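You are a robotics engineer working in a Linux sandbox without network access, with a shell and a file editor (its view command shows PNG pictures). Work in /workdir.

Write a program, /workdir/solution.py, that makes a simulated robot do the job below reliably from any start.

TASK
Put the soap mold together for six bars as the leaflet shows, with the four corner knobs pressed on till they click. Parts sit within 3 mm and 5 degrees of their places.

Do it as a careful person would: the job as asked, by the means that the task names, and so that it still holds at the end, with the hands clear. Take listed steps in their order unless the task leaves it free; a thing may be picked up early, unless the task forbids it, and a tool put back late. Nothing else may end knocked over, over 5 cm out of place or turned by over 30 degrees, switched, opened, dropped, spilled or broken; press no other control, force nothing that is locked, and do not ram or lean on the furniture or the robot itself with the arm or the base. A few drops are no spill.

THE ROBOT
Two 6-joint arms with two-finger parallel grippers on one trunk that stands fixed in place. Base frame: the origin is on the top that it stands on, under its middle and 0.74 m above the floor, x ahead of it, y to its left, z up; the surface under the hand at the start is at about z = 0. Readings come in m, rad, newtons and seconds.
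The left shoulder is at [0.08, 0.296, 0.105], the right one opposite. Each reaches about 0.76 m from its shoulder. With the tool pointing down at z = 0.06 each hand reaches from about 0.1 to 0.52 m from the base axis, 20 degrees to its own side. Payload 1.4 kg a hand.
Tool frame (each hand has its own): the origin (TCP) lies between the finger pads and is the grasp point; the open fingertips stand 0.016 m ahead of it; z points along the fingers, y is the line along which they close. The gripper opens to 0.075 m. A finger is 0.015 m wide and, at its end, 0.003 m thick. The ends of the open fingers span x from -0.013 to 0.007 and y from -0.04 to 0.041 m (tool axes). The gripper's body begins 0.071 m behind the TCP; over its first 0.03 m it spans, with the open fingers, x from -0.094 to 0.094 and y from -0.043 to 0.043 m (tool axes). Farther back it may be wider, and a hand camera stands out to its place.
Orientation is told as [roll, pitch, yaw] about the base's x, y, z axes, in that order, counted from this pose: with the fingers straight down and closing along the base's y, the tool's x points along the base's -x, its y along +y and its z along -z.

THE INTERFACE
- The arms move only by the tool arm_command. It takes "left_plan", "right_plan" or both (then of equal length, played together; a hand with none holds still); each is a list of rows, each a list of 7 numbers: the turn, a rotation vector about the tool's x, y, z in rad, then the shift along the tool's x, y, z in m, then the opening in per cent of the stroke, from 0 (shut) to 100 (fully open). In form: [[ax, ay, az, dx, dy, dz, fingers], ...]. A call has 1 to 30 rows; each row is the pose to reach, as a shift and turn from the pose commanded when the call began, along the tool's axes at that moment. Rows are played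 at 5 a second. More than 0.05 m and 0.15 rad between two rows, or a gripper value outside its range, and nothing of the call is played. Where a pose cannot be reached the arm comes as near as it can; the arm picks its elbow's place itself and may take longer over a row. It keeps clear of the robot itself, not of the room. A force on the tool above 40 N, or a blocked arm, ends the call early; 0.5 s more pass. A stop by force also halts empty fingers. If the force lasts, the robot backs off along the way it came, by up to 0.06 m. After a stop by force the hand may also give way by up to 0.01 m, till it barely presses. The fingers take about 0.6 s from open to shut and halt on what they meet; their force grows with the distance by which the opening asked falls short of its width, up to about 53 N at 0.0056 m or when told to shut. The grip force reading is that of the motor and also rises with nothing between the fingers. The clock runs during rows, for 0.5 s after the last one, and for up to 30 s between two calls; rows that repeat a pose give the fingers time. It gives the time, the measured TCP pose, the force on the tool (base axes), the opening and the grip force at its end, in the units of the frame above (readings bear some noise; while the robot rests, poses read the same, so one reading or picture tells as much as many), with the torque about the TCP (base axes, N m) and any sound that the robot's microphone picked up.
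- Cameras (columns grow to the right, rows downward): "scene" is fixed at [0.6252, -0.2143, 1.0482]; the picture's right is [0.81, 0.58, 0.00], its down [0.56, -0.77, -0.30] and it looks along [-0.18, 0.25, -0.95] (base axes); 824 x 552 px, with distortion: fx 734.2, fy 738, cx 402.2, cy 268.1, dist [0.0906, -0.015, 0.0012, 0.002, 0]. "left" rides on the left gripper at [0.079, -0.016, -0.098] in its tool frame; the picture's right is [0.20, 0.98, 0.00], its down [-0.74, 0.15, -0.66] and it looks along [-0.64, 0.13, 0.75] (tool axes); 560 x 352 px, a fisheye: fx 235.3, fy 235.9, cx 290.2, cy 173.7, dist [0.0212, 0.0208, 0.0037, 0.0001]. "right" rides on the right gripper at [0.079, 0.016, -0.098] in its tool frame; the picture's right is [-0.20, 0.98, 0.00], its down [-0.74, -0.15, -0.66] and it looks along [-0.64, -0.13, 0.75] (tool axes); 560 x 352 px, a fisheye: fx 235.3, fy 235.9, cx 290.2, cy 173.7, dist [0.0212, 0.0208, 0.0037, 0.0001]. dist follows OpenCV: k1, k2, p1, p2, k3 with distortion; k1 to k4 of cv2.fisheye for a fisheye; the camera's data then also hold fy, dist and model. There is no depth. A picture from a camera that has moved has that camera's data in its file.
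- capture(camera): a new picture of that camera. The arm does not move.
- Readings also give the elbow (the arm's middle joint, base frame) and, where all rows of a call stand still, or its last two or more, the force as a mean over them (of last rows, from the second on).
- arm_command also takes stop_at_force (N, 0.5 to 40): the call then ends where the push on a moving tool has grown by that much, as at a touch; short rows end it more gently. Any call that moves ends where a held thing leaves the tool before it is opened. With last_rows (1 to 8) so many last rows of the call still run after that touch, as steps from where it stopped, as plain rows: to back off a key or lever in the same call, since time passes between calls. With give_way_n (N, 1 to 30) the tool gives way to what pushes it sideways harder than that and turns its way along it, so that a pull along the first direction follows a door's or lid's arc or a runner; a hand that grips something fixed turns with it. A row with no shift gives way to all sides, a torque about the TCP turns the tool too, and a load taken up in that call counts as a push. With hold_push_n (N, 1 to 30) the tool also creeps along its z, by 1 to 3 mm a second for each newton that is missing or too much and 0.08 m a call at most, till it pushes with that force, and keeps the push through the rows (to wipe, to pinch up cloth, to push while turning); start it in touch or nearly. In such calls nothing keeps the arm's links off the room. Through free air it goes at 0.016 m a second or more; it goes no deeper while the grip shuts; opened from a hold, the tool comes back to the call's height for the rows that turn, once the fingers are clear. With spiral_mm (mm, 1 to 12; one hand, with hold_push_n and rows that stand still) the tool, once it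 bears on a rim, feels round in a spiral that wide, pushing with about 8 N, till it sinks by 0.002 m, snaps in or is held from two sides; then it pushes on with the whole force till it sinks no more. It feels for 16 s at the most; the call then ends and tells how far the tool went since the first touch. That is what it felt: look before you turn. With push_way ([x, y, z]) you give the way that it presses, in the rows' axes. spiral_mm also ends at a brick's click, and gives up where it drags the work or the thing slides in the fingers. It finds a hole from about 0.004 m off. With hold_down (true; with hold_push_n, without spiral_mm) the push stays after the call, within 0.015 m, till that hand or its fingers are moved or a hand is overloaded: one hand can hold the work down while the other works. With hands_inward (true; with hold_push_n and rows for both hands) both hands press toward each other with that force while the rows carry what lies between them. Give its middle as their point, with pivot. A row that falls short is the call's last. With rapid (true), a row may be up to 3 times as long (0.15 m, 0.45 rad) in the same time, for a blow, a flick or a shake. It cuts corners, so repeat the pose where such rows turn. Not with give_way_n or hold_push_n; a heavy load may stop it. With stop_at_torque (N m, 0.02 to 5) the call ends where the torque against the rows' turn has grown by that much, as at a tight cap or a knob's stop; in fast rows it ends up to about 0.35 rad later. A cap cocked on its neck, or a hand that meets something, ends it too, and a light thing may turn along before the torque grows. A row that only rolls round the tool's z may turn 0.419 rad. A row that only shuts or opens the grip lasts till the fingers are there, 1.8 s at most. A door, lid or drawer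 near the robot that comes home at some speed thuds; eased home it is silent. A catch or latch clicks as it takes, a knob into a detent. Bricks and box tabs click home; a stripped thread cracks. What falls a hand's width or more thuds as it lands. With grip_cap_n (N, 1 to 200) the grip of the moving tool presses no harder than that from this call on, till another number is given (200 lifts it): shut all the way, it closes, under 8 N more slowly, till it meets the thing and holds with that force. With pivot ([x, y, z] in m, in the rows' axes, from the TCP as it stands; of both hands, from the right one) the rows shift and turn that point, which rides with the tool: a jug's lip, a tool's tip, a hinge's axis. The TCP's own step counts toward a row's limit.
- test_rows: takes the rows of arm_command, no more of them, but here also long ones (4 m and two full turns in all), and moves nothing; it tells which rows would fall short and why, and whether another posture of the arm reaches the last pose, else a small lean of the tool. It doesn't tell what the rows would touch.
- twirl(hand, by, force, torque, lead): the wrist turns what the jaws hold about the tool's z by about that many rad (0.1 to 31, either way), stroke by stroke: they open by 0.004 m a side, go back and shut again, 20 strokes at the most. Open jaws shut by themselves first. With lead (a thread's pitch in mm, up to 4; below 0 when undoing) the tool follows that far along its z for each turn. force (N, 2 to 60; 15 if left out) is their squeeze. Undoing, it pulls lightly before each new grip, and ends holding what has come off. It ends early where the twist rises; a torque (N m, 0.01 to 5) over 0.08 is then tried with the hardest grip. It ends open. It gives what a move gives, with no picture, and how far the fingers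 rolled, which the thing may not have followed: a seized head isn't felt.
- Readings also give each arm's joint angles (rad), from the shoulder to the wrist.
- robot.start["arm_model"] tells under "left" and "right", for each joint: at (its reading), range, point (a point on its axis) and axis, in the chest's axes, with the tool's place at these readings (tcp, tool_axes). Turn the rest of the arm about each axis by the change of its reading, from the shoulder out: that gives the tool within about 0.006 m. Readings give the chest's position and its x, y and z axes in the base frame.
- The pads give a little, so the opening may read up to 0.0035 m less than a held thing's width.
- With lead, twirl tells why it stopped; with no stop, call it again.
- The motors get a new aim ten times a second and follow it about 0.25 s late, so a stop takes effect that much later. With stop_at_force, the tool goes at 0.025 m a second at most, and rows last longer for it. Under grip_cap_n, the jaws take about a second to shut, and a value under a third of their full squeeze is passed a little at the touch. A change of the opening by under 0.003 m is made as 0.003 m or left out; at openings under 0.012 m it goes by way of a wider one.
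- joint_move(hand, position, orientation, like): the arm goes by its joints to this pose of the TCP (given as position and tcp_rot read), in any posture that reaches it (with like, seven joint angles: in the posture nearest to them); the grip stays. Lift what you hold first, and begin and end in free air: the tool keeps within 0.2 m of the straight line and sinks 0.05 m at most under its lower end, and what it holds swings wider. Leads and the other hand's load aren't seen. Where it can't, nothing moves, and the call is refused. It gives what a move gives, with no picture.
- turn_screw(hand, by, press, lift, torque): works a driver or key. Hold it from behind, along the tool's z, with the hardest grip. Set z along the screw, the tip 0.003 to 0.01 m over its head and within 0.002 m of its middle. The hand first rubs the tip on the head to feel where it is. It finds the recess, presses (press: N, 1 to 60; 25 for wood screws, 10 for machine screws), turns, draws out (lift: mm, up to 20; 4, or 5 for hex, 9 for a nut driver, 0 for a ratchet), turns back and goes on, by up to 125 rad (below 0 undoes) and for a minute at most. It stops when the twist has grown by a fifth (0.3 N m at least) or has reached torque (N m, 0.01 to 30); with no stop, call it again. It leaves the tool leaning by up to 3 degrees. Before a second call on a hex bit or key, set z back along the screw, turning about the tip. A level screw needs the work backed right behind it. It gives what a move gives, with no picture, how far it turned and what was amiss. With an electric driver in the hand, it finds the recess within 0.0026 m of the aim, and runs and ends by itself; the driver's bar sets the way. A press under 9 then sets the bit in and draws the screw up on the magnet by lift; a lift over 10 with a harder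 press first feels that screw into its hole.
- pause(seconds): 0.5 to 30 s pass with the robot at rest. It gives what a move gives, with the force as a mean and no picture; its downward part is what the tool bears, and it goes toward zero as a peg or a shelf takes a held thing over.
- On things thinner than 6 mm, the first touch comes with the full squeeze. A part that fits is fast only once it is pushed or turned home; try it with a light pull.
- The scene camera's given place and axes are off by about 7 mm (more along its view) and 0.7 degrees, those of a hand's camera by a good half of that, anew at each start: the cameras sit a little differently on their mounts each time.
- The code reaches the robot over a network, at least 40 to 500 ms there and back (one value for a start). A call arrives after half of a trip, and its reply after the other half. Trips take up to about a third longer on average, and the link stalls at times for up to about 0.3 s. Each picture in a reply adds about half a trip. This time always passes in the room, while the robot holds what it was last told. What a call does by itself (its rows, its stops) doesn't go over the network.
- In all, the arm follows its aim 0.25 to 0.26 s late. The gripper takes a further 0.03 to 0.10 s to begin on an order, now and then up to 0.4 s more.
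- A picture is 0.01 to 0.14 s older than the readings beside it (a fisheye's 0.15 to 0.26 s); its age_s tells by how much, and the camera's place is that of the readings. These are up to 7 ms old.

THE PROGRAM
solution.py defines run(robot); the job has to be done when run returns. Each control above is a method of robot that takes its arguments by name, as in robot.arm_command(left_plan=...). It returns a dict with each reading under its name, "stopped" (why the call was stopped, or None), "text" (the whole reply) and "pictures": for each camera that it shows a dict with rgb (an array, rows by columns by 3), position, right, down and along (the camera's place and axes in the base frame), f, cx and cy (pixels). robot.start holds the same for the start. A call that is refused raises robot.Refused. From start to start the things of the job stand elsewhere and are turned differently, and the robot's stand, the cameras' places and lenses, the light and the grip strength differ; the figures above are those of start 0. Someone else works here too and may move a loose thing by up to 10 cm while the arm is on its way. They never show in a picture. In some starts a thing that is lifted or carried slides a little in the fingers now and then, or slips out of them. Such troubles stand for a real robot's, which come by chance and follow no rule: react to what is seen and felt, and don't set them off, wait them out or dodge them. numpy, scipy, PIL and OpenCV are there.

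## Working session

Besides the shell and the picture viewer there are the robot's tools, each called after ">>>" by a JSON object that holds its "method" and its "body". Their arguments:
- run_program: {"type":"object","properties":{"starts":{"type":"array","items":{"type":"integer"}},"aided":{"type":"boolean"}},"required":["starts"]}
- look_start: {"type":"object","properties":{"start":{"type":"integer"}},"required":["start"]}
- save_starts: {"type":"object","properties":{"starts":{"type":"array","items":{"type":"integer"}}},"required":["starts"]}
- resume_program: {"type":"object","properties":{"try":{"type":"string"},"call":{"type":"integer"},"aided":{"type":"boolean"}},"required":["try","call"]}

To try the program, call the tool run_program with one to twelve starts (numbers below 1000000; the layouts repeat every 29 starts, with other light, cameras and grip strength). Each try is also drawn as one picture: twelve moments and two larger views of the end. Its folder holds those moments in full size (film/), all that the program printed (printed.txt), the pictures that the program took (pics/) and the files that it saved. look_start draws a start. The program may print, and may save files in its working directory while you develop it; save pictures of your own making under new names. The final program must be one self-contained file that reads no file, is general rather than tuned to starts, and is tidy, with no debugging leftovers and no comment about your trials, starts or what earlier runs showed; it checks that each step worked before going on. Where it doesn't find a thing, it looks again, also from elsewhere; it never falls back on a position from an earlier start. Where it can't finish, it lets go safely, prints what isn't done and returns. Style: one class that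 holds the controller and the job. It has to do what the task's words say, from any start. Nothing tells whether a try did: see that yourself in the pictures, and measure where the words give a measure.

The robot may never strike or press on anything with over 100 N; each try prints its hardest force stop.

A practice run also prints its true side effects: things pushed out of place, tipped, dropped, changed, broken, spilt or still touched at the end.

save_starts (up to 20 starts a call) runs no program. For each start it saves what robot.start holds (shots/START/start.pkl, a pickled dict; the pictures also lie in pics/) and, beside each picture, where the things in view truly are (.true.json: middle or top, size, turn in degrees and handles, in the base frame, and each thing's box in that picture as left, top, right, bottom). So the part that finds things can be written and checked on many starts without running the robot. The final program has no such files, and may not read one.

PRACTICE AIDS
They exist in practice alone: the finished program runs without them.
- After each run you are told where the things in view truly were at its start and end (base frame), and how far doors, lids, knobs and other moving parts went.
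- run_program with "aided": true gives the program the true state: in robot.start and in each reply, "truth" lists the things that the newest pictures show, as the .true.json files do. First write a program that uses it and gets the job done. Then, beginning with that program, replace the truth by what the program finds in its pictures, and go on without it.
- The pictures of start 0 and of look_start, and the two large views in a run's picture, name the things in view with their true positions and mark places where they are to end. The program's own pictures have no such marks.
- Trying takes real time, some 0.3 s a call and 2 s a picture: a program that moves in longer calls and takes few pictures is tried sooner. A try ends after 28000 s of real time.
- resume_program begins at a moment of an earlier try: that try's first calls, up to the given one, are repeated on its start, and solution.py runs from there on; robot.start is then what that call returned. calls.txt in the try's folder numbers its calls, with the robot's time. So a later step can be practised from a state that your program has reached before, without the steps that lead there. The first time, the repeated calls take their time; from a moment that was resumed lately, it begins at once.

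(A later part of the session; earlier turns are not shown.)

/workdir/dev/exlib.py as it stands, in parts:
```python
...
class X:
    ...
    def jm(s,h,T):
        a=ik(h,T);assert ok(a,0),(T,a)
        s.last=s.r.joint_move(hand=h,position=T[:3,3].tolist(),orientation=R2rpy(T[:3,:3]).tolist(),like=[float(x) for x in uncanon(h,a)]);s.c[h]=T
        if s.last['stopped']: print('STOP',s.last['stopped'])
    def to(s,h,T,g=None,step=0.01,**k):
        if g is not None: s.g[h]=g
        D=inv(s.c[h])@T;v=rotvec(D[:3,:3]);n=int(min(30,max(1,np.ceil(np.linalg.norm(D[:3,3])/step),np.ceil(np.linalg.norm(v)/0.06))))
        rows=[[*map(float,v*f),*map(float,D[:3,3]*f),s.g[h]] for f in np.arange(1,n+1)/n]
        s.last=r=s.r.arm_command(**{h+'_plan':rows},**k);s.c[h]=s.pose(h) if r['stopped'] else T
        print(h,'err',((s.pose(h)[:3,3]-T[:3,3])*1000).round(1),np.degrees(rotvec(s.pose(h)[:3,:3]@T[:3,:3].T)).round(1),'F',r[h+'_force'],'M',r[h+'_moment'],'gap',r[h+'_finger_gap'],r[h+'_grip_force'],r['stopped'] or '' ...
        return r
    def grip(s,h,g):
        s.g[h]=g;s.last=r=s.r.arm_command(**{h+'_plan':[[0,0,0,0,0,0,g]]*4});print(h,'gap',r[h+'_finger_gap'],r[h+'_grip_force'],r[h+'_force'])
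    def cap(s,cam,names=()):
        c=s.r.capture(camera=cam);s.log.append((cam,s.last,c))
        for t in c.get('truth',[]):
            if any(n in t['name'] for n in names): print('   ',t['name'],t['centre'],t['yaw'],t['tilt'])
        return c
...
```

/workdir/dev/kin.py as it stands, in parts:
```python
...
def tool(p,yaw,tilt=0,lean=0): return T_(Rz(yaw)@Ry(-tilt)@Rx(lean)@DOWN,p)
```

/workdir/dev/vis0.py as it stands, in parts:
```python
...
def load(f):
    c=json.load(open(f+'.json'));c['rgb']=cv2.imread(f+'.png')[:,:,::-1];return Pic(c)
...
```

```bash
cd /workdir; cat dev/truth_table.txt | head -120; python3 -c "
import json
d=json.load(open('shots/0/pics/000_scene.true.json'))
print(json.dumps(d)[:6000])"
```

```text
START 0 L [0.3867, 0.221, 0.1354] R [0.3985, -0.2965, 0.1194] cam [ 0.6252 -0.2143  1.0482] 734.2
    soap mold base 0.538,-0.007,0.042 y-95
    long mold wall 0.779,0.030,0.035 y2 | 0.776,0.100,0.035 y2
    short mold wall 0.157,0.139,0.035 y86 | 0.208,0.135,0.035 y86
    cross divider 0.260,0.131,0.045 y86 | 0.312,0.127,0.045 y86
    long divider 0.773,0.170,0.035 y2
    corner knob 0.145,-0.006,0.019 y118 | 0.200,0.025,0.019 y-4 | 0.117,0.109,0.019 y144 | 0.352,0.142,0.015 y154 t36
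    soap mold leaflet 0.491,0.348,0.133 y0
    parts board 0.225,0.089,0.012 y-4 | 0.776,0.095,0.012 y2
START 1 L [0.3893, 0.22, 0.1256] R [0.3974, -0.2959, 0.1195] cam [ 0.5066 -0.1873  1.0859] 741.4
    soap mold base 0.506,0.084,0.042 y-62
    long mold wall 0.765,0.020,0.035 y-3 | 0.768,0.090,0.035 y-3
    short mold wall 0.153,0.138,0.035 y90 | 0.205,0.138,0.035 y90
    cross divider 0.257,0.138,0.045 y90 | 0.309,0.138,0.045 y90
    long divider 0.772,0.160,0.035 y-3
    corner knob 0.165,0.222,0.015 y2 t29 | 0.153,-0.011,0.019 y-68 | 0.337,0.031,0.019 y-60 | 0.191,0.050,0.019 y-138
    soap mold leaflet 0.470,0.344,0.133 y0
    parts board 0.225,0.093,0.012 y0 | 0.768,0.085,0.012 y-3
START 2 L [0.1873, 0.6294, 0.1101] R [0.3989, -0.2966, 0.1192] cam [0.1024 0.1829 1.0887] 741.4
    soap mold base 0.320,0.205,0.042 y-1
    long mold wall 0.338,-0.102,0.035 y-91 | 0.408,-0.103,0.035 y-91
    short mold wall 0.438,0.547,0.035 y0 | 0.438,0.495,0.035 y0
    cross divider 0.438,0.443,0.045 y0 | 0.438,0.391,0.045 y0
    long divider 0.478,-0.105,0.035 y-91
    corner knob 0.310,0.580,0.019 y-180 | 0.328,0.495,0.019 y-90 | 0.308,0.372,0.019 y5 | 0.353,0.352,0.015 y112 t35
    teal washcloth 0.355,-0.280,0.023 y999
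    parts board 0.403,-0.103,0.012 y-91 | 0.393,0.475,0.012 y-90
START 3 L [0.3881, 0.2205, 0.1253] R [0.399, -0.2961, 0.1168] cam [ 0.3022 -0.2787  1.0507] 693.6
    soap mold base 0.486,0.030,0.042 y-173
    long mold wall 0.780,0.020,0.035 y12 | 0.765,0.088,0.035 y12
    short mold wall 0.153,0.138,0.035 y90 | 0.205,0.138,0.035 y90
    cross divider 0.257,0.138,0.045 y90 | 0.309,0.138,0.045 y90
    long divider 0.751,0.157,0.035 y12
    corner knob 0.094,0.158,0.009 y162 | 0.101,0.077,0.014 y-115 t30 | 0.122,0.009,0.019 y-9 | 0.309,0.028,0.019 y0
    soap mold leaflet 0.521,0.348,0.133 y0
    parts board 0.225,0.093,0.012 y0 | 0.766,0.084,0.012 y12
START 4 L [0.3885, 0.2202, 0.1256] R [0.3966, -0.2961, 0.1196] cam [ 0.5106 -0.2767  1.066 ] 741.4
    soap mold base 0.539,0.015,0.042 y-109
    long mold wall 0.775,0.028,0.035 y0 | 0.775,0.098,0.035 y0
    short mold wall 0.153,0.138,0.035 y90 | 0.205,0.138,0.035 y90
    cross divider 0.257,0.138,0.045 y90 | 0.309,0.138,0.045 y90
    long divider 0.775,0.168,0.035 y0
    corner knob 0.347,0.076,0.016 y-94 t39 | 0.350,0.172,0.014 y63 t29 | 0.203,0.035,0.019 y-15 | 0.103,0.157,0.015 y-118 t36
    soap mold leaflet 0.455,0.339,0.133 y-2
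    parts board 0.225,0.093,0.012 y0 | 0.775,0.093,0.012 y0
START 5 L [0.2993, 0.2424, 0.1305] R [0.3976, -0.2961, 0.1268] cam [ 0.7141 -0.314   1.3715] 741.4
    soap mold base 0.500,0.048,0.042 y-160
    long mold wall 0.766,0.026,0.035 y2 | 0.763,0.096,0.035 y2
    short mold wall 0.128,0.111,0.035 y100 | 0.179,0.120,0.035 y100
    cross divider 0.230,0.130,0.045 y100 | 0.281,0.139,0.045 y100
    long divider 0.761,0.166,0.035 y2
    corner knob 0.160,0.035,0.019 y-56 | 0.237,0.033,0.019 y63 | 0.104,0.048,0.019 y-55 | 0.301,0.031,0.019 y10
    soap mold leaflet 0.444,0.349,0.133 y1
    parts board 0.207,0.080,0.012 y10
START 6 L [0.3028, 0.2418, 0.1241] R [0.3975, -0.2963, 0.1177] cam [ 0.4331 -0.3518  1.023 ] 741.4
    soap mold base 0.517,0.041,0.042 y123
    long mold wall 0.781,0.024,0.035 y-5 | 0.787,0.094,0.035 y-5
    short mold wall 0.154,0.134,0.035 y93 | 0.206,0.138,0.035 y93
    cross divider 0.258,0.141,0.045 y93 | 0.310,0.144,0.045 y93
    long divider 0.793,0.164,0.035 y-5
    corner knob 0.195,0.046,0.019 y-15 | 0.109,0.034,0.015 y91 t32 | 0.265,0.031,0.019 y3 | 0.359,0.214,0.014 y-83 t85
    soap mold leaflet 0.455,0.347,0.133 y-1
    parts board 0.229,0.094,0.012 y3
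START 7 L [0.3879, 0.2205, 0.1268] R [0.3953, -0.2965, 0.1243] cam [ 0.544  -0.3522  1.0493] 741.4
    soap mold base 0.503,0.014,0.042 y-4
    long mold wall 0.780,0.034,0.035 y1 | 0.779,0.104,0.035 y1
    short mold wall 0.144,0.133,0.035 y89 | 0.196,0.132,0.035 y89
    cross divider 0.248,0.131,0.045 y89 | 0.300,0.129,0.045 y89
    long divider 0.779,0.174,0.035 y1
    corner knob 0.105,0.070,0.019 y153 | 0.217,0.028,0.019 y-48 | 0.121,0.220,0.014 y178 t26 | 0.350,0.002,0.009 y22
    soap mold leaflet 0.487,0.348,0.133 y1
    parts board 0.215,0.086,0.012 y-1 | 0.780,0.099,0.012 y1
START 8 L [0.3876, 0.2206, 0.1498] R [0.3989, -0.2971, 0.1214] cam [ 0.5787 -0.2583  1.072 ] 741.4
    soap mold base 0.501,0.086,0.042 y145
    long mold wall 0.773,0.027,0.035 y2 | 0.771,0.097,0.035 y2
    short mold wall 0.151,0.151,0.035 y86 | 0.203,0.147,0.035 y86
    cross divider 0.255,0.143,0.045 y86 | 0.306,0.139,0.045 y86
    long divider 0.769,0.167,0.035 y2
    corner knob 0.111,0.184,0.019 y-99 | 0.111,0.126,0.019 y156 | 0.199,0.062,0.019 y-160 | 0.124,0.053,0.019 y152
    soap mold leaflet 0.521,0.349,0.133 y0
    parts board 0.219,0.101,0.012 y-4 | 0.771,0.092,0.012 y2
START 9 L [0.3047, 0.297, 0.2923] R [0.3982, -0.2964, 0.1299] cam [ 0.5563 -0.1866  1.0551] 722.4
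    soap mold base 0.494,0.001,0.042 y-112
    long mold wall 0.766,0.041,0.035 y0 | 0.766,0.111,0.035 y0
    short mold wall 0.153,0.138,0.035 y90 | 0.205,0.138,0.035 y90
    cross divider 0.257,0.138,0.045 y90 | 0.309,0.138,0.045 y90
    long divider 0.765,0.181,0.035 y0
    corner knob 0.126,-0.007,0.019 y-67 | 0.093,0.047,0.014 y84 t85 | 0.113,0.143,0.019 y-32 | 0.349,0.154,0.015 y-1 t30
    soap mold leaflet 0.492,0.344,0.133 y1
    parts board 0.225,0.093,0.012 y0
START 10 L [0.3888, 0.2202, 0.1241] R [0.3978, -0.2962, 0.1116] cam [ 0.6517 -0.3036  1.0362] 741.4
    soap mold base 0.506,-0.011,0.042 y168
    long mold wall 0.767,0.018,0.035 y-3 | 0.771,0.088,0.035 y-3
    short mold wall 0.153,0.138,0.035 y90 | 0.205,0.138,0.035 y90
    cross divider 0.257,0.138,0.045 y90 | 0.309,0.138,0.045 y90
    long divider 0.775,0.158,0.035 y-3
    corner knob 0.101,0.002,0.014 y13 t29 | 0.350,0.184,0.014 y43 t28 | 0.137,0.220,0.015 y87 t36 | 0.331,-0.011,0.019 y58
    soap mold leaflet 0.395,0.349,0.133 y-1
    parts board 0.225,0.093,0.012 y0 | 0.771,0.083,0.012 y-3
START 11 L [0.3891, 0.2202, 0.1237] R [0.3987, -0.2965, 0.1171] cam [ 0.7247 -0.2613  1.0151] 637.6
    soap mold base 0.454,0.086,0.042 y101
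    long mold wall 0.750,0.024,0.035 y-11 | 0.764,0.092,0.035 y-11
    short mold wall 0.153,0.138,0.035 y90 | 0.205,0.138,0.035 y90
    cross divider 0.257,0.138,0.045 y90 | 0.309,0.138,0.045 y90
    long divider 0.777,0.161,0.035 y-11
    corner knob 0.153,0.028,0.019 y0 | 0.099,0.109,0.014 y26 t28 | 0.257,0.028,0.019 y0 | 0.309,0.028,0.019 y0
    soap mold leaflet 0.488,0.352,0.133 y0
    parts board 0.225,0.093,0.012 y0 | 0.763,0.087,0.012 y-11
START 12 L [0.3867, 0.2201, 0.1473] R [0.3987, -0.2965, 0.1195] cam [ 0.4743 -0.1965  1.0979] 741.4
    soap mold base 0.485,-0.003,0.042 y120
    long mold wall 0.785,0.030,0.035 y3 | 0.781,0.100,0.035 y3
    short mold wall 0.153,0.138,0.035 y90 | 0.205,0.138,0.035 y90
    cross divider 0.257,0.138,0.045 y90 | 0.309,0.138,0.045 y90
    long divider 0.777,0.170,0.035 y3
    corner knob 0.118,0.088,0.019 y108 | 0.205,0.058,0.019 y-160 | 0.095,0.176,0.009 y26 | 0.309,0.028,0.019 y0
    soap mold leaflet 0.502,0.343,0.133 y-3
    parts board 0.225,0.093,0.012 y0 | 0.781,0.095,0.012 y3
START 13 L [0.3876, 0.2203, 0.1243] R [0.3977, -0.2967, 0.1171] cam [ 0.1992 -0.2372  1.0268] 741.4
    soap mold base 0.480,0.008,0.042 y-106
    long mold wall 0.758,0.029,0.035 y9 | 0.747,0.098,0.035 y9
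{"time_s": 0.0, "things": [{"name": "soap mold base", "centre": [0.538, -0.007, 0.042], "size": [0.22, 0.152, 0.083], "yaw": -95.0, "tilt": 0, "foot_top_z": [0.0, 0.083], "box": [355, 248, 536, 437]}, {"name": "long mold wall", "centre": [0.779, 0.03, 0.035], "size": [0.166, 0.006, 0.05], "yaw": 2.0, "tilt": 0, "foot_top_z": [0.01, 0.06], "box": [551, 379, 674, 459]}, {"name": "short mold wall", "centre": [0.157, 0.139, 0.035], "size": [0.098, 0.006, 0.05], "yaw": 86.0, "tilt": 0, "foot_top_z": [0.01, 0.06], "box": [272, 87, 323, 148]}, {"name": "cross divider", "centre": [0.26, 0.131, 0.045], "size": [0.118, 0.004, 0.07], "yaw": 86.0, "tilt": 0, "foot_top_z": [0.01, 0.08], "box": [320, 122, 375, 189]}, {"name": "long mold wall", "centre": [0.776, 0.1, 0.035], "size": [0.166, 0.006, 0.05], "yaw": 2.0, "tilt": 0, "foot_top_z": [0.01, 0.06], "box": [576, 336, 699, 415]}, {"name": "short mold wall", "centre": [0.208, 0.135, 0.035], "size": [0.098, 0.006, 0.05], "yaw": 86.0, "tilt": 0, "foot_top_z": [0.01, 0.06], "box": [298, 106, 347, 168]}, {"name": "cross divider", "centre": [0.312, 0.127, 0.045], "size": [0.118, 0.004, 0.07], "yaw": 86.0, "tilt": 0, "foot_top_z": [0.01, 0.08], "box": [346, 143, 401, 210]}, {"name": "long divider", "centre": [0.773, 0.17, 0.035], "size": [0.186, 0.004, 0.05], "yaw": 2.0, "tilt": 0, "foot_top_z": [0.01, 0.06], "box": [599, 291, 731, 373]}, {"name": "corner knob", "centre": [0.145, -0.006, 0.019], "size": [0.029, 0.029, 0.017], "yaw": 118.0, "tilt": 0, "foot_top_z": [0.01, 0.027], "box": [224, 178, 245, 200]}, {"name": "corner knob", "centre": [0.2, 0.025, 0.019], "size": [0.029, 0.029, 0.017], "yaw": -4.0, "tilt": 0, "foot_top_z": [0.01, 0.027], "box": [266, 182, 286, 204]}, {"name": "corner knob", "centre": [0.117, 0.109, 0.019], "size":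 [0.029, 0.029, 0.017], "yaw": 144.0, "tilt": 0, "foot_top_z": [0.01, 0.027], "box": [258, 113, 279, 135]}, {"name": "corner knob", "centre": [0.352, 0.142, 0.015], "size": [0.029, 0.029, 0.017], "yaw": 154.0, "tilt": 36, "foot_top_z": [-0.003, 0.033], "box": [391, 181, 412, 201]}, {"name": "soap mold leaflet", "centre": [0.491, 0.348, 0.133], "size": [0.42, 0.193, 0.265], "yaw": 0.0, "tilt": 0, "foot_top_z": [0.0, 0.265], "box": [406, -23, 776, 264]}, {"name": "parts board", "centre": [0.225, 0.089, 0.012], "size": [0.23, 0.24, 0.024], "yaw": -4.0, "tilt": 0, "foot_top_z": [0.0, 0.024], "box": [207, 79, 422, 277]}, {"name": "parts board", "centre": [0.776, 0.095, 0.012], "size": [0.23, 0.24, 0.024], "yaw": 2.0, "tilt": 0, "foot_top_z": [0.0, 0.024], "box": [511, 270, 746, 509]}]}
```

View /workdir/start0/pics/000_scene.png

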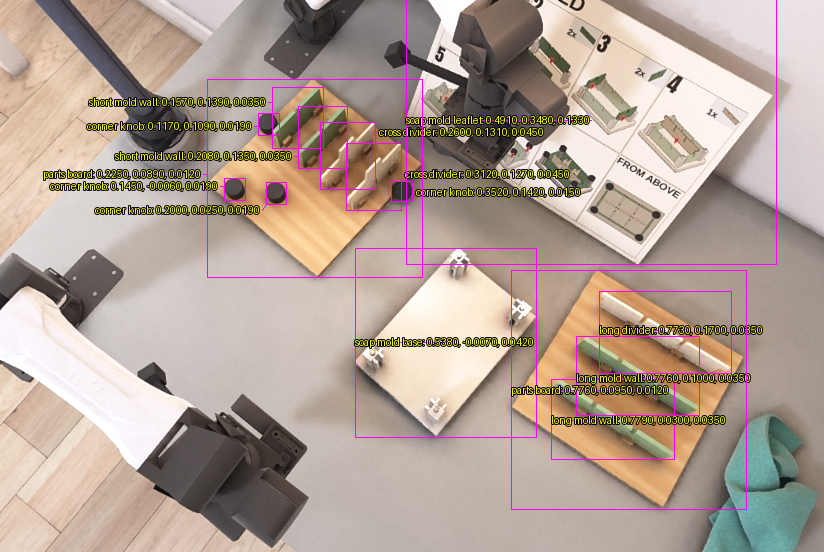

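View /workdir/dev/leaf.png

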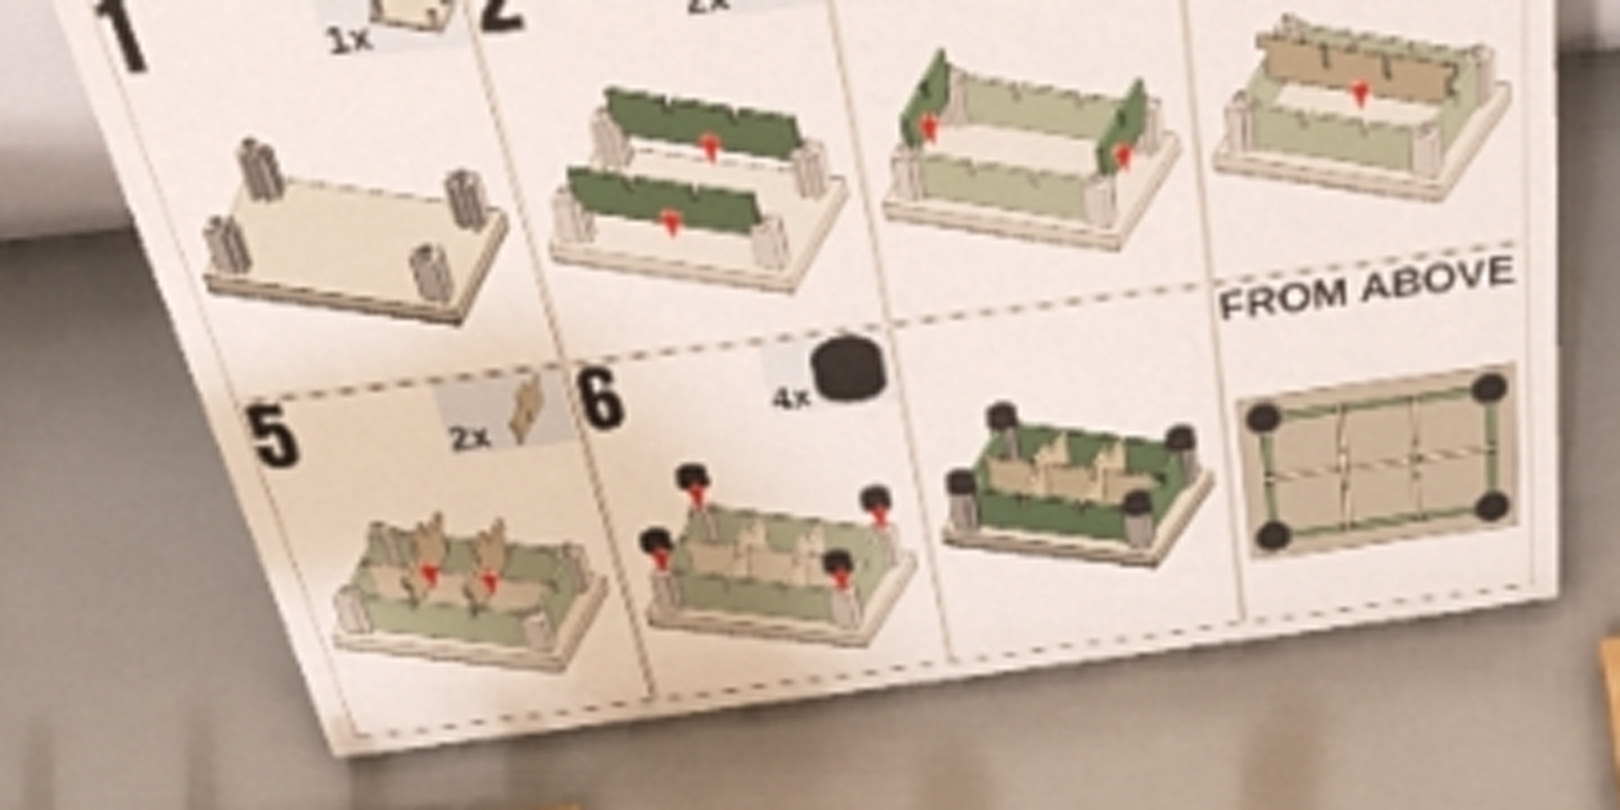

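```bash
cd /workdir; ls runs/004_start2/pics runs/005_start22/pics runs/008_start1/pics | grep png | tr '\n' ' '; cat dev/ex2.py; python3 dev/mont.py 3 1 runs/005_start22/pics/00[1-9]_*.png; grep -A1 START dev/truth_table.txt | grep -v '^--' | paste - - | cut -c1-170
```

```text
000_left.png 000_right.png 000_scene.png 002_left.png 004_left.png 006_left.png 008_left.png 011_left.png 013_left.png 015_left.png 017_left.png 019_left.png 022_left.png 024_left.png 026_left.png 028_left.png 030_left.png 033_right.png 035_right.png 037_right.png 039_right.png 000_left.png 000_right.png 000_scene.png 004_left.png 008_left.png 011_left.png 015_left.png 021_left.png 024_left.png 030_left.png 036_left.png 039_left.png 043_left.png 046_left.png 050_left.png 053_left.png 057_left.png 062_left.png 067_left.png 071_left.png 078_right.png 081_right.png 085_right.png 088_right.png 093_right.png 000_left.png 000_right.png 000_scene.png 003_right.png 005_right.png 008_right.png 010_right.png 012_right.png 017_right.png 020_right.png 024_right.png 026_scene.png 028_scene.png 030_scene.png 032_scene.png 033_right.png 038_scene.png 044_left.png 046_left.png 050_scene.png 051_left.png import pickle, os, sys, time
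def run(robot):
    log=[]
    def go(h,T,cap=True):
        a=ik(h,T)
        if not ok(a,0.0): print('no',T[:3,3],a);return
        try:
            r=robot.joint_move(hand=h,position=T[:3,3].tolist(),orientation=R2rpy(T[:3,:3]).tolist(),like=[float(x) for x in uncanon(h,a)])
        except robot.Refused as e:
            print('refused',e);return
        if r['stopped']: print(T[:3,3],r['stopped'])
        if cap:
            robot.pause(seconds=0.5)
            c=robot.capture(camera=h)
            log.append((h,T,r,c))
    np.set_printoptions(precision=4,suppress=True,linewidth=160)
    d=np.radians
    L='left'
    robot.arm_command(left_plan=[[0,0,0,0,0,0,0]]*4,right_plan=[[0,0,0,0,0,0,0]]*4)
    go(L,tool((0.25,0.60,0.12),d(60),d(0)))
    go(L,tool((0.33,0.66,0.05),d(60),d(10)))
    go(L,tool((0.33,0.66,0.05),d(10),d(30)))
    go(L,tool((0.30,0.68,0.04),d(90),d(30)))
    go(L,tool((0.30,0.66,0.14),d(60),d(20)),False)
    go(L,tool((0.44,0.44,0.14),d(0),d(20)),False)
    go(L,tool((0.45,0.42,0.10),d(-70),d(25)))
    go(L,tool((0.45,0.34,0.095),d(-80),d(30)))
    go(L,tool((0.44,0.34,0.13),d(-60),d(25)),False)
    go(L,tool((0.44,0.50,0.12),d(0),d(25)),False)
    go(L,tool((0.44,0.50,0.10),d(70),d(25)))
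    go(L,tool((0.44,0.45,0.15),d(0),d(25)),False)
    B=T_(Rz(d(20)),(0.331,0.217,0))
    go(L,B@tool((0,0,0.14),0,d(15)),False)
    for p,y,t in (((-0.02,0.02,0.05),-20,10),((-0.015,0.0,0.045),-37,20),((-0.005,0.02,0.045),-20,22),((-0.005,-0.02,0.045),15,22),((-0.02,-0.0,0.05),35,10),((-0.03,-0.0,0.05),0,0),((0.03,-0.02,0.05),-60,20)):
        go(L,B@tool(p,d(y),d(t)))
    go(L,B@tool((0,0,0.14),0,d(15)),False)
    go(L,tool((0.28,0.04,0.14),d(-40),d(25)),False)
    go(L,tool((0.30,0.05,0.05),d(-10),d(30)))
    go(L,tool((0.44,0.06,0.14),d(-10),d(30)),False)
    go(L,tool((0.44,0.06,0.05),d(-10),d(40)))
    go(L,tool((0.44,0.03,0.05),d(-45),d(30)))
    go(L,tool((0.44,0.06,0.16),d(-10),d(30)),False)
    go(L,tool((0.3,0.3,0.2),d(0),d(30)),False)
    R='right'
    go(R,tool((0.40,-0.2,0.16),d(20),d(25)),False)
    go(R,tool((0.52,-0.10,0.075),d(0),d(28)))
    go(R,tool((0.50,-0.15,0.08),d(0),d(25)))
    go(R,tool((0.43,-0.12,0.08),d(0),d(25)))
    go(R,tool((0.37,-0.12,0.08),d(0),d(25)))
    go(R,tool((0.35,0.0,0.10),d(60),d(35)),False)
    go(R,tool((0.35,0.08,0.045),d(70),d(35)))
    pickle.dump(log,open('log.pkl','wb'))
START 0 L [0.3867, 0.221, 0.1354] R [0.3985, -0.2965, 0.1194] cam [ 0.6252 -0.2143  1.0482] 734.2	    soap mold base 0.538,-0.007,0.042 y-95
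START 1 L [0.3893, 0.22, 0.1256] R [0.3974, -0.2959, 0.1195] cam [ 0.5066 -0.1873  1.0859] 741.4	    soap mold base 0.506,0.084,0.042 y-62
START 2 L [0.1873, 0.6294, 0.1101] R [0.3989, -0.2966, 0.1192] cam [0.1024 0.1829 1.0887] 741.4	    soap mold base 0.320,0.205,0.042 y-1
START 3 L [0.3881, 0.2205, 0.1253] R [0.399, -0.2961, 0.1168] cam [ 0.3022 -0.2787  1.0507] 693.6	    soap mold base 0.486,0.030,0.042 y-173
START 4 L [0.3885, 0.2202, 0.1256] R [0.3966, -0.2961, 0.1196] cam [ 0.5106 -0.2767  1.066 ] 741.4	    soap mold base 0.539,0.015,0.042 y-109
START 5 L [0.2993, 0.2424, 0.1305] R [0.3976, -0.2961, 0.1268] cam [ 0.7141 -0.314   1.3715] 741.4	    soap mold base 0.500,0.048,0.042 y-160
START 6 L [0.3028, 0.2418, 0.1241] R [0.3975, -0.2963, 0.1177] cam [ 0.4331 -0.3518  1.023 ] 741.4	    soap mold base 0.517,0.041,0.042 y123
START 7 L [0.3879, 0.2205, 0.1268] R [0.3953, -0.2965, 0.1243] cam [ 0.544  -0.3522  1.0493] 741.4	    soap mold base 0.503,0.014,0.042 y-4
START 8 L [0.3876, 0.2206, 0.1498] R [0.3989, -0.2971, 0.1214] cam [ 0.5787 -0.2583  1.072 ] 741.4	    soap mold base 0.501,0.086,0.042 y145
START 9 L [0.3047, 0.297, 0.2923] R [0.3982, -0.2964, 0.1299] cam [ 0.5563 -0.1866  1.0551] 722.4	    soap mold base 0.494,0.001,0.042 y-112
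START 10 L [0.3888, 0.2202, 0.1241] R [0.3978, -0.2962, 0.1116] cam [ 0.6517 -0.3036  1.0362] 741.4	    soap mold base 0.506,-0.011,0.042 y168
START 11 L [0.3891, 0.2202, 0.1237] R [0.3987, -0.2965, 0.1171] cam [ 0.7247 -0.2613  1.0151] 637.6	    soap mold base 0.454,0.086,0.042 y101
START 12 L [0.3867, 0.2201, 0.1473] R [0.3987, -0.2965, 0.1195] cam [ 0.4743 -0.1965  1.0979] 741.4	    soap mold base 0.485,-0.003,0.042 y120
START 13 L [0.3876, 0.2203, 0.1243] R [0.3977, -0.2967, 0.1171] cam [ 0.1992 -0.2372  1.0268] 741.4	    soap mold base 0.480,0.008,0.042 y-106
START 14 L [0.3871, 0.2203, 0.1242] R [0.3983, -0.2967, 0.1175] cam [ 0.2219 -0.3539  1.3602] 741.4	    soap mold base 0.516,0.002,0.042 y92
START 15 L [0.2991, 0.243, 0.1314] R [0.3976, -0.2962, 0.1298] cam [ 0.4806 -0.2719  1.0414] 741.4	    soap mold base 0.493,0.009,0.042 y-179
START 16 L [0.3886, 0.2202, 0.124] R [0.3981, -0.2964, 0.1173] cam [ 0.6096 -0.211   1.0472] 737.2	    soap mold base 0.515,0.082,0.042 y-2
START 17 L [0.3887, 0.2197, 0.1244] R [0.3952, -0.2967, 0.1252] cam [ 0.4599 -0.3481  1.0199] 741.4	    soap mold base 0.503,0.065,0.042 y90
START 18 L [0.3876, 0.2206, 0.1294] R [0.3986, -0.297, 0.1189] cam [ 0.9934 -0.2891  0.8895] 625.1	    soap mold base 0.505,0.035,0.042 y-111
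START 19 L [0.3843, 0.2215, 0.1441] R [0.3987, -0.2968, 0.1186] cam [ 0.2781 -0.2445  1.0309] 741.4	    soap mold base 0.505,0.094,0.042 y170
START 20 L [0.3833, 0.2216, 0.13] R [0.3953, -0.2961, 0.1236] cam [ 0.4968 -0.3757  1.0615] 741.4	    soap mold base 0.514,0.101,0.042 y-170
START 21 L [0.2991, 0.2432, 0.13] R [0.3992, -0.2962, 0.1013] cam [ 0.3208 -0.3163  1.0666] 741.4	    soap mold base 0.503,0.062,0.042 y57
START 22 L [0.1873, 0.6301, 0.1114] R [0.399, -0.2963, 0.1192] cam [ 0.0045 -0.0768  1.0611] 682.6	    soap mold base 0.331,0.217,0.042 y20
START 23 L [0.3886, 0.2195, 0.1218] R [0.3976, -0.2969, 0.1156] cam [ 0.4239 -0.4546  1.3434] 741.4	    soap mold base 0.492,0.102,0.042 y-13
START 24 L [0.3879, 0.2204, 0.1139] R [0.3985, -0.2966, 0.1191] cam [ 0.4346 -0.321   1.0614] 741.4	    soap mold base 0.497,0.051,0.042 y-14
START 25 L [0.1895, 0.6298, 0.111] R [0.3983, -0.2964, 0.1191] cam [0.0946 0.3112 1.0947] 741.4	    soap mold base 0.423,0.220,0.042 y-92
START 26 L [0.3894, 0.2202, 0.1186] R [0.4006, -0.2961, 0.1178] cam [ 0.5802 -0.2837  1.0496] 741.4	    soap mold base 0.501,0.080,0.042 y-17
START 27 L [0.3893, 0.2206, 0.1203] R [0.4001, -0.2964, 0.1164] cam [ 0.7606 -0.2215  1.0127] 717.5	    soap mold base 0.504,0.017,0.042 y-111
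START 28 L [0.3881, 0.22, 0.1275] R [0.3973, -0.2966, 0.1213] cam [ 0.7637 -0.3827  1.3834] 741.4	    soap mold base 0.515,0.019,0.042 y105
START 29 L [0.3867, 0.2207, 0.1354] R [0.3985, -0.2961, 0.1194] cam [ 0.2587 -0.2266  1.0281] 741.4	    soap mold base 0.538,-0.007,0.042 y-95
START 30 L [0.3894, 0.2201, 0.1287] R [0.3972, -0.296, 0.1226] cam [ 0.9927 -0.5193  0.7732] 741.4	    soap mold base 0.506,0.084,0.042 y-62
START 31 L [0.1874, 0.6293, 0.1098] R [0.3985, -0.2966, 0.1189] cam [0.0678 0.1167 1.0793] 741.4	    soap mold base 0.320,0.205,0.042 y-1
```

View /workdir/dev/m.png

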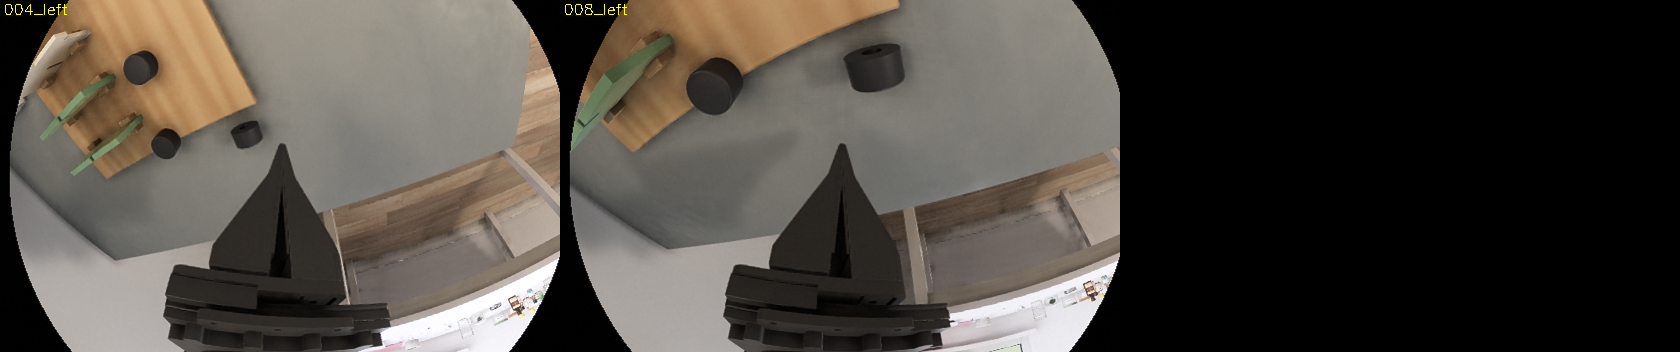

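```bash
cd /workdir; python3 dev/mont.py 3 1 runs/005_start22/pics/0{21,24,36,39,46,53,62,67,78}_*.png
```

```text
(no output)
```

View /workdir/dev/m.png

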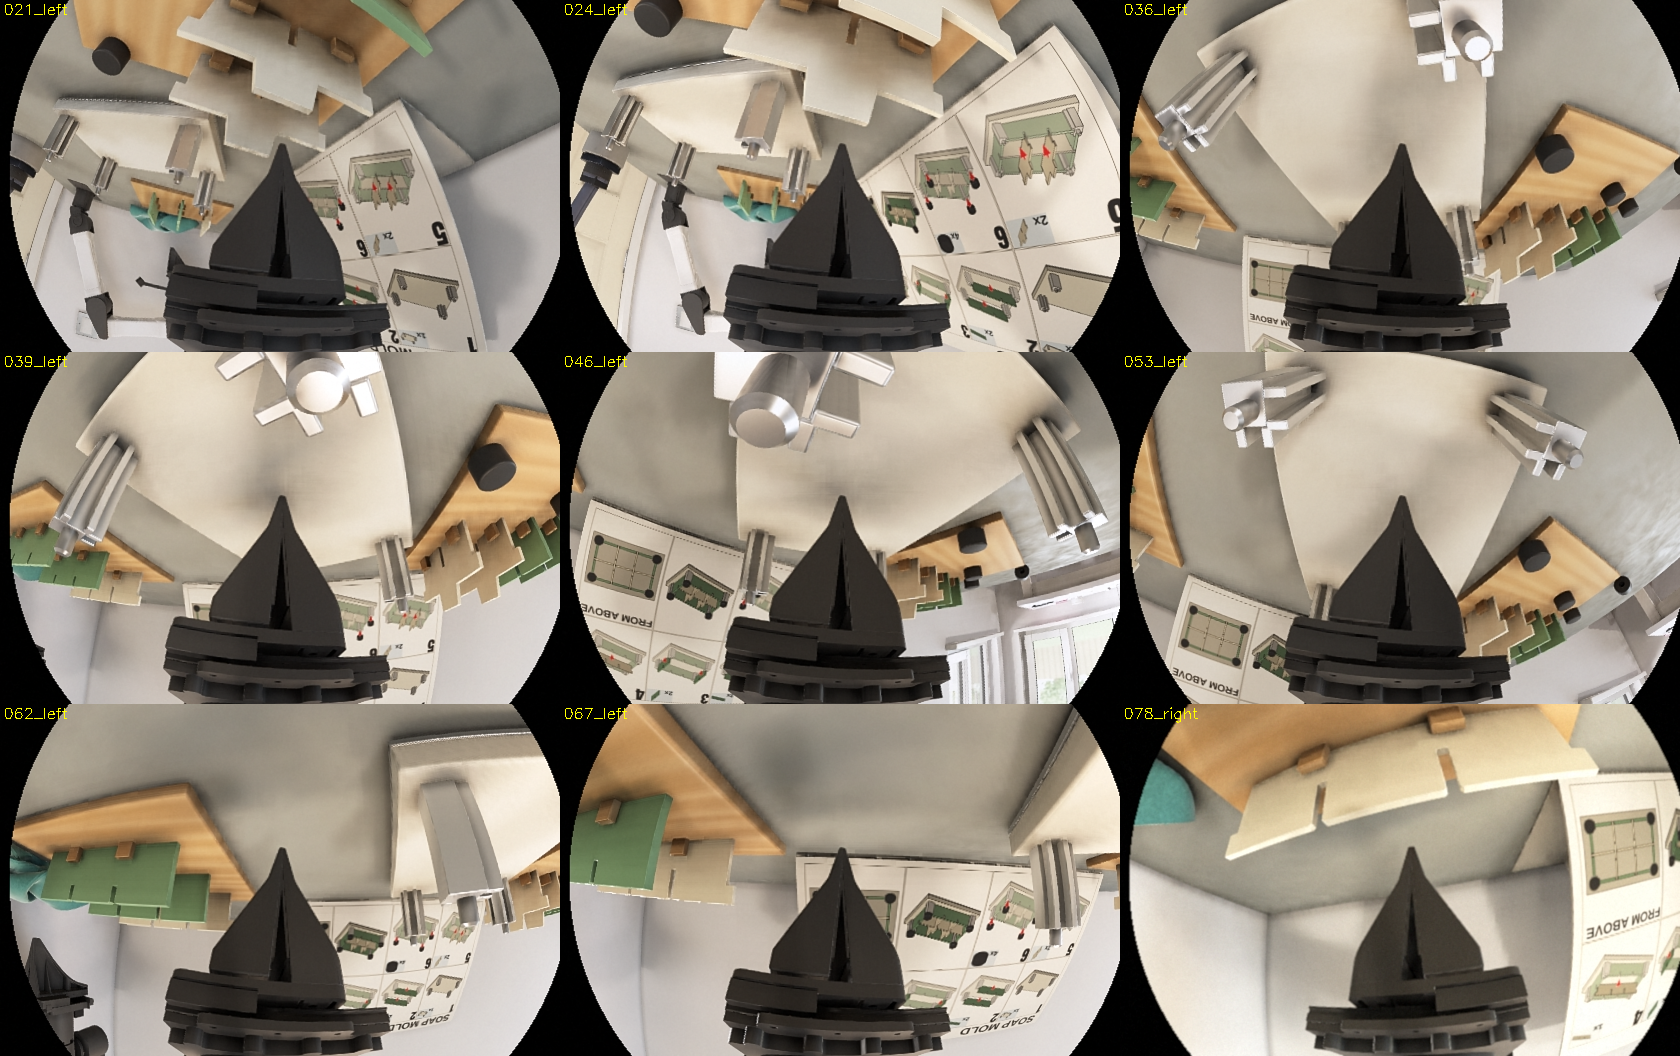

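```bash
cd /workdir; grep -A8 "START 13" dev/truth_table.txt | cut -c1-150; cat > dev/ex5.py <<'E'
def run(robot):
    x=X(robot);L='left'
    x.grip(L,0)
    x.jm(L,tool((0.50,0.16,0.15),d(-15),d(40)))
    x.jm(L,tool((0.64,0.125,0.12),d(-17),d(50)))
    T=tool((0.648,0.115,0.045),d(-17),d(46))
    x.to(L,T)
    x.cap('left');x.cap('scene',['board'])
    down=(T[:3,:3].T@[0,0,-1]).tolist()
    for f in (10,):
        r=robot.arm_command(left_plan=[[0,0,0,0,0,0,0]]*15,hold_push_n=f,push_way=down);print(r['text'][:900])
        x.last=r;x.cap('left')
        v=T[:3,:3].T@[-0.05,0,0]
        r=robot.arm_command(left_plan=[[0,0,0,*(v*k/12).tolist(),0] for k in range(1,13)],hold_push_n=f,push_way=down);print(r['text'][:900])
        x.last=r;x.cap('left');x.cap('scene',['board'])
E
cat dev/kin.py dev/exlib.py dev/ex5.py > solution.py
```

```text
START 13 L [0.3876, 0.2203, 0.1243] R [0.3977, -0.2967, 0.1171] cam [ 0.1992 -0.2372  1.0268] 741.4
    soap mold base 0.480,0.008,0.042 y-106
    long mold wall 0.758,0.029,0.035 y9 | 0.747,0.098,0.035 y9
    short mold wall 0.153,0.138,0.035 y90 | 0.205,0.138,0.035 y90
    cross divider 0.257,0.138,0.045 y90 | 0.309,0.138,0.045 y90
    long divider 0.736,0.167,0.035 y9
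    corner knob 0.117,0.181,0.019 y-150 | 0.249,0.036,0.019 y72 | 0.090,0.079,0.014 y-87 t85 | 0.348,-0.007,0.015 y71 t34
    soap mold leaflet 0.500,0.343,0.133 y0
    parts board 0.225,0.093,0.012 y0 | 0.748,0.093,0.012 y9
```

>>> {"method": "run_program", "body": {"starts": [13], "aided": true}}

```text
start 13: the program ran to its end; ended at 15 s after 11 calls; force stops 0; side effects: none; picture: runs/009_start13/film.png
truly, at the start (base frame, m): soap mold base middle [0.48, 0.008, 0.042], turned -106.0 degrees; long mold wall middle [0.758, 0.029, 0.035], turned 9.0 degrees; short mold wall middle [0.153, 0.138, 0.035], turned 90.0 degrees; cross divider middle [0.257, 0.138, 0.045], turned 90.0 degrees; long mold wall middle [0.747, 0.098, 0.035], turned 9.0 degrees; short mold wall middle [0.205, 0.138, 0.035], turned 90.0 degrees; cross divider middle [0.309, 0.138, 0.045], turned 90.0 degrees; long divider middle [0.736, 0.167, 0.035], turned 9.0 degrees; corner knob middle [0.117, 0.181, 0.019], turned -150.0 degrees; corner knob middle [0.249, 0.036, 0.019], turned 72.0 degrees; corner knob middle [0.09, 0.079, 0.014], turned -87.0 degrees; corner knob middle [0.348, -0.007, 0.015], turned 71.0 degrees; soap mold leaflet middle [0.5, 0.343, 0.133], turned 0.0 degrees; parts board middle [0.225, 0.093, 0.012], turned 0.0 degrees; parts board middle [0.748, 0.093, 0.012], turned 9.0 degrees
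truly, at the end (base frame, m): soap mold base middle [0.48, 0.008, 0.042], turned -106.0 degrees; long mold wall middle [0.758, 0.029, 0.035], turned 9.0 degrees; short mold wall middle [0.153, 0.138, 0.035], turned 90.0 degrees; cross divider middle [0.257, 0.138, 0.045], turned 90.0 degrees; long mold wall middle [0.747, 0.098, 0.035], turned 9.0 degrees; short mold wall middle [0.205, 0.138, 0.035], turned 90.0 degrees; cross divider middle [0.309, 0.138, 0.045], turned 90.0 degrees; long divider middle [0.736, 0.167, 0.035], turned 9.0 degrees; corner knob middle [0.117, 0.181, 0.019], turned -150.0 degrees; corner knob middle [0.249, 0.036, 0.019], turned 72.0 degrees; corner knob middle [0.09, 0.079, 0.014], turned -87.0 degrees; corner knob middle [0.348, -0.007, 0.015], turned 71.0 degrees; parts board middle [0.748, 0.093, 0.012], turned 9.0 degrees; soap mold leaflet middle [0.5, 0.343, 0.133], turned 0.0 degrees; teal washcloth middle [0.98, 0.055, 0.023], its own corners [[0.989, 0.05, 0.003], [1.002, 0.163, 0.005], [1.033, 0.104, 0.036], [1.007, -0.074, 0.003]], 26% lying open; parts board middle [0.225, 0.093, 0.012], turned 0.0 degrees
left gap 0.0 40.9 [0.1, 0.7, -0.1]
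left err [0.4 2.2 2.8] [-0.1 -0.2 -0. ] F [-10.9, 3.8, -1.1] M [-0.09, -0.07, -0.07] gap 0.0 40.5  
    parts board [0.748, 0.093, 0.012] 9.0 0
    parts board [0.225, 0.093, 0.012] 0.0 0
clock: 11.0
left_position: [0.6658, 0.1121, 0.0208]
left_tcp_rot: [-0.004, -0.902, -0.293]
left_force: [-8.1, 2.5, 4.3]
left_mean force: [0.88, -0.11, 3.51]
left_moment: [-0.03, -0.07, 0.0]
left_finger_gap: 0.0
left_grip_force: 41.2
left_joint angles: [0.3, 0.911, 0.0, 1.152, 0.176, 1.573, 0.003]
left_elbow: [0.278, 0.2321, 0.2669]
right_position: [0.3977, -0.2965, 0.1171]
right_tcp_rot: [0.007, 0.016, -0.002]
right_force: [0.7, -0.6, 0.0]
right_mean force: [0.15, 0.27, -0.05]
right_moment: [0.03, -0.02, -0.02]
right_finger_gap: 0.075
right_grip_force: 0.0
right_joint angles: [0.005, 0.447, 0.0, 1.312, 1.4, 1.564, 0.007]
right_elbow: [0.1941, -0.2989, 0.3429]
left joints allow a turn about the tool's z of: [2.094, -2.094]
chest position: [-0.0, -0.0, 0.105]
chest axes: [[1.0, 0.0, 0.0001], [0.0, 1.0, 0.0], [-0.0001, 0.0, 1.0]]
clock: 14.5
left_position: [0.6534, 0.1106, 0.0382]
left_tcp_rot: [0.012, -1.089, -0.292]
left_force: [11.2, -0.2, 8.8]
left_moment: [0.35, 1.35, -0.35]
left_finger_gap: 0.0
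left_grip_force: 41.2
left_joint angles: [0.318, 0.763, 0.0, 1.489, -0.199, 1.604, 0.012]
left_elbow: [0.2519, 0.237, 0.2959]
right_position: [0.3977, -0.2966, 0.1171]
right_tcp_rot: [0.007, 0.016, -0.002]
right_force: [-1.0, -1.0, 0.5]
right_moment: [0.01, -0.01, -0.01]
right_finger_gap: 0.075
right_grip_force: 0.1
right_joint angles: [0.005, 0.447, 0.0, 1.312, 1.4, 1.564, 0.007]
right_elbow: [0.1941, -0.2989, 0.3429]
left joints allow a turn about the tool's z of: [2.094, -2.094]
chest position: [-0.0, -0.0, 0.105]
chest axes: [[1.0, 0.0, 0.0002], [0.0, 1.0, 0.0001], [-0.0002, -0.0001, 1.0]]
    parts board [0.748, 0.093, 0.012] 9.0 0
    parts board [0.225, 0.093, 0.012] 0.0 0
```

```bash
cd /workdir; ls runs/009_start13/pics/*.png; python3 dev/mont.py 3 1 $(ls runs/009_start13/pics/0*_left.png | tail -3) $(ls runs/009_start13/pics/0*_scene.png | tail -1)
```

```text
runs/009_start13/pics/000_left.png
runs/009_start13/pics/000_right.png
runs/009_start13/pics/000_scene.png
runs/009_start13/pics/006_left.png
runs/009_start13/pics/007_scene.png
runs/009_start13/pics/009_left.png
runs/009_start13/pics/012_left.png
runs/009_start13/pics/013_scene.png
```

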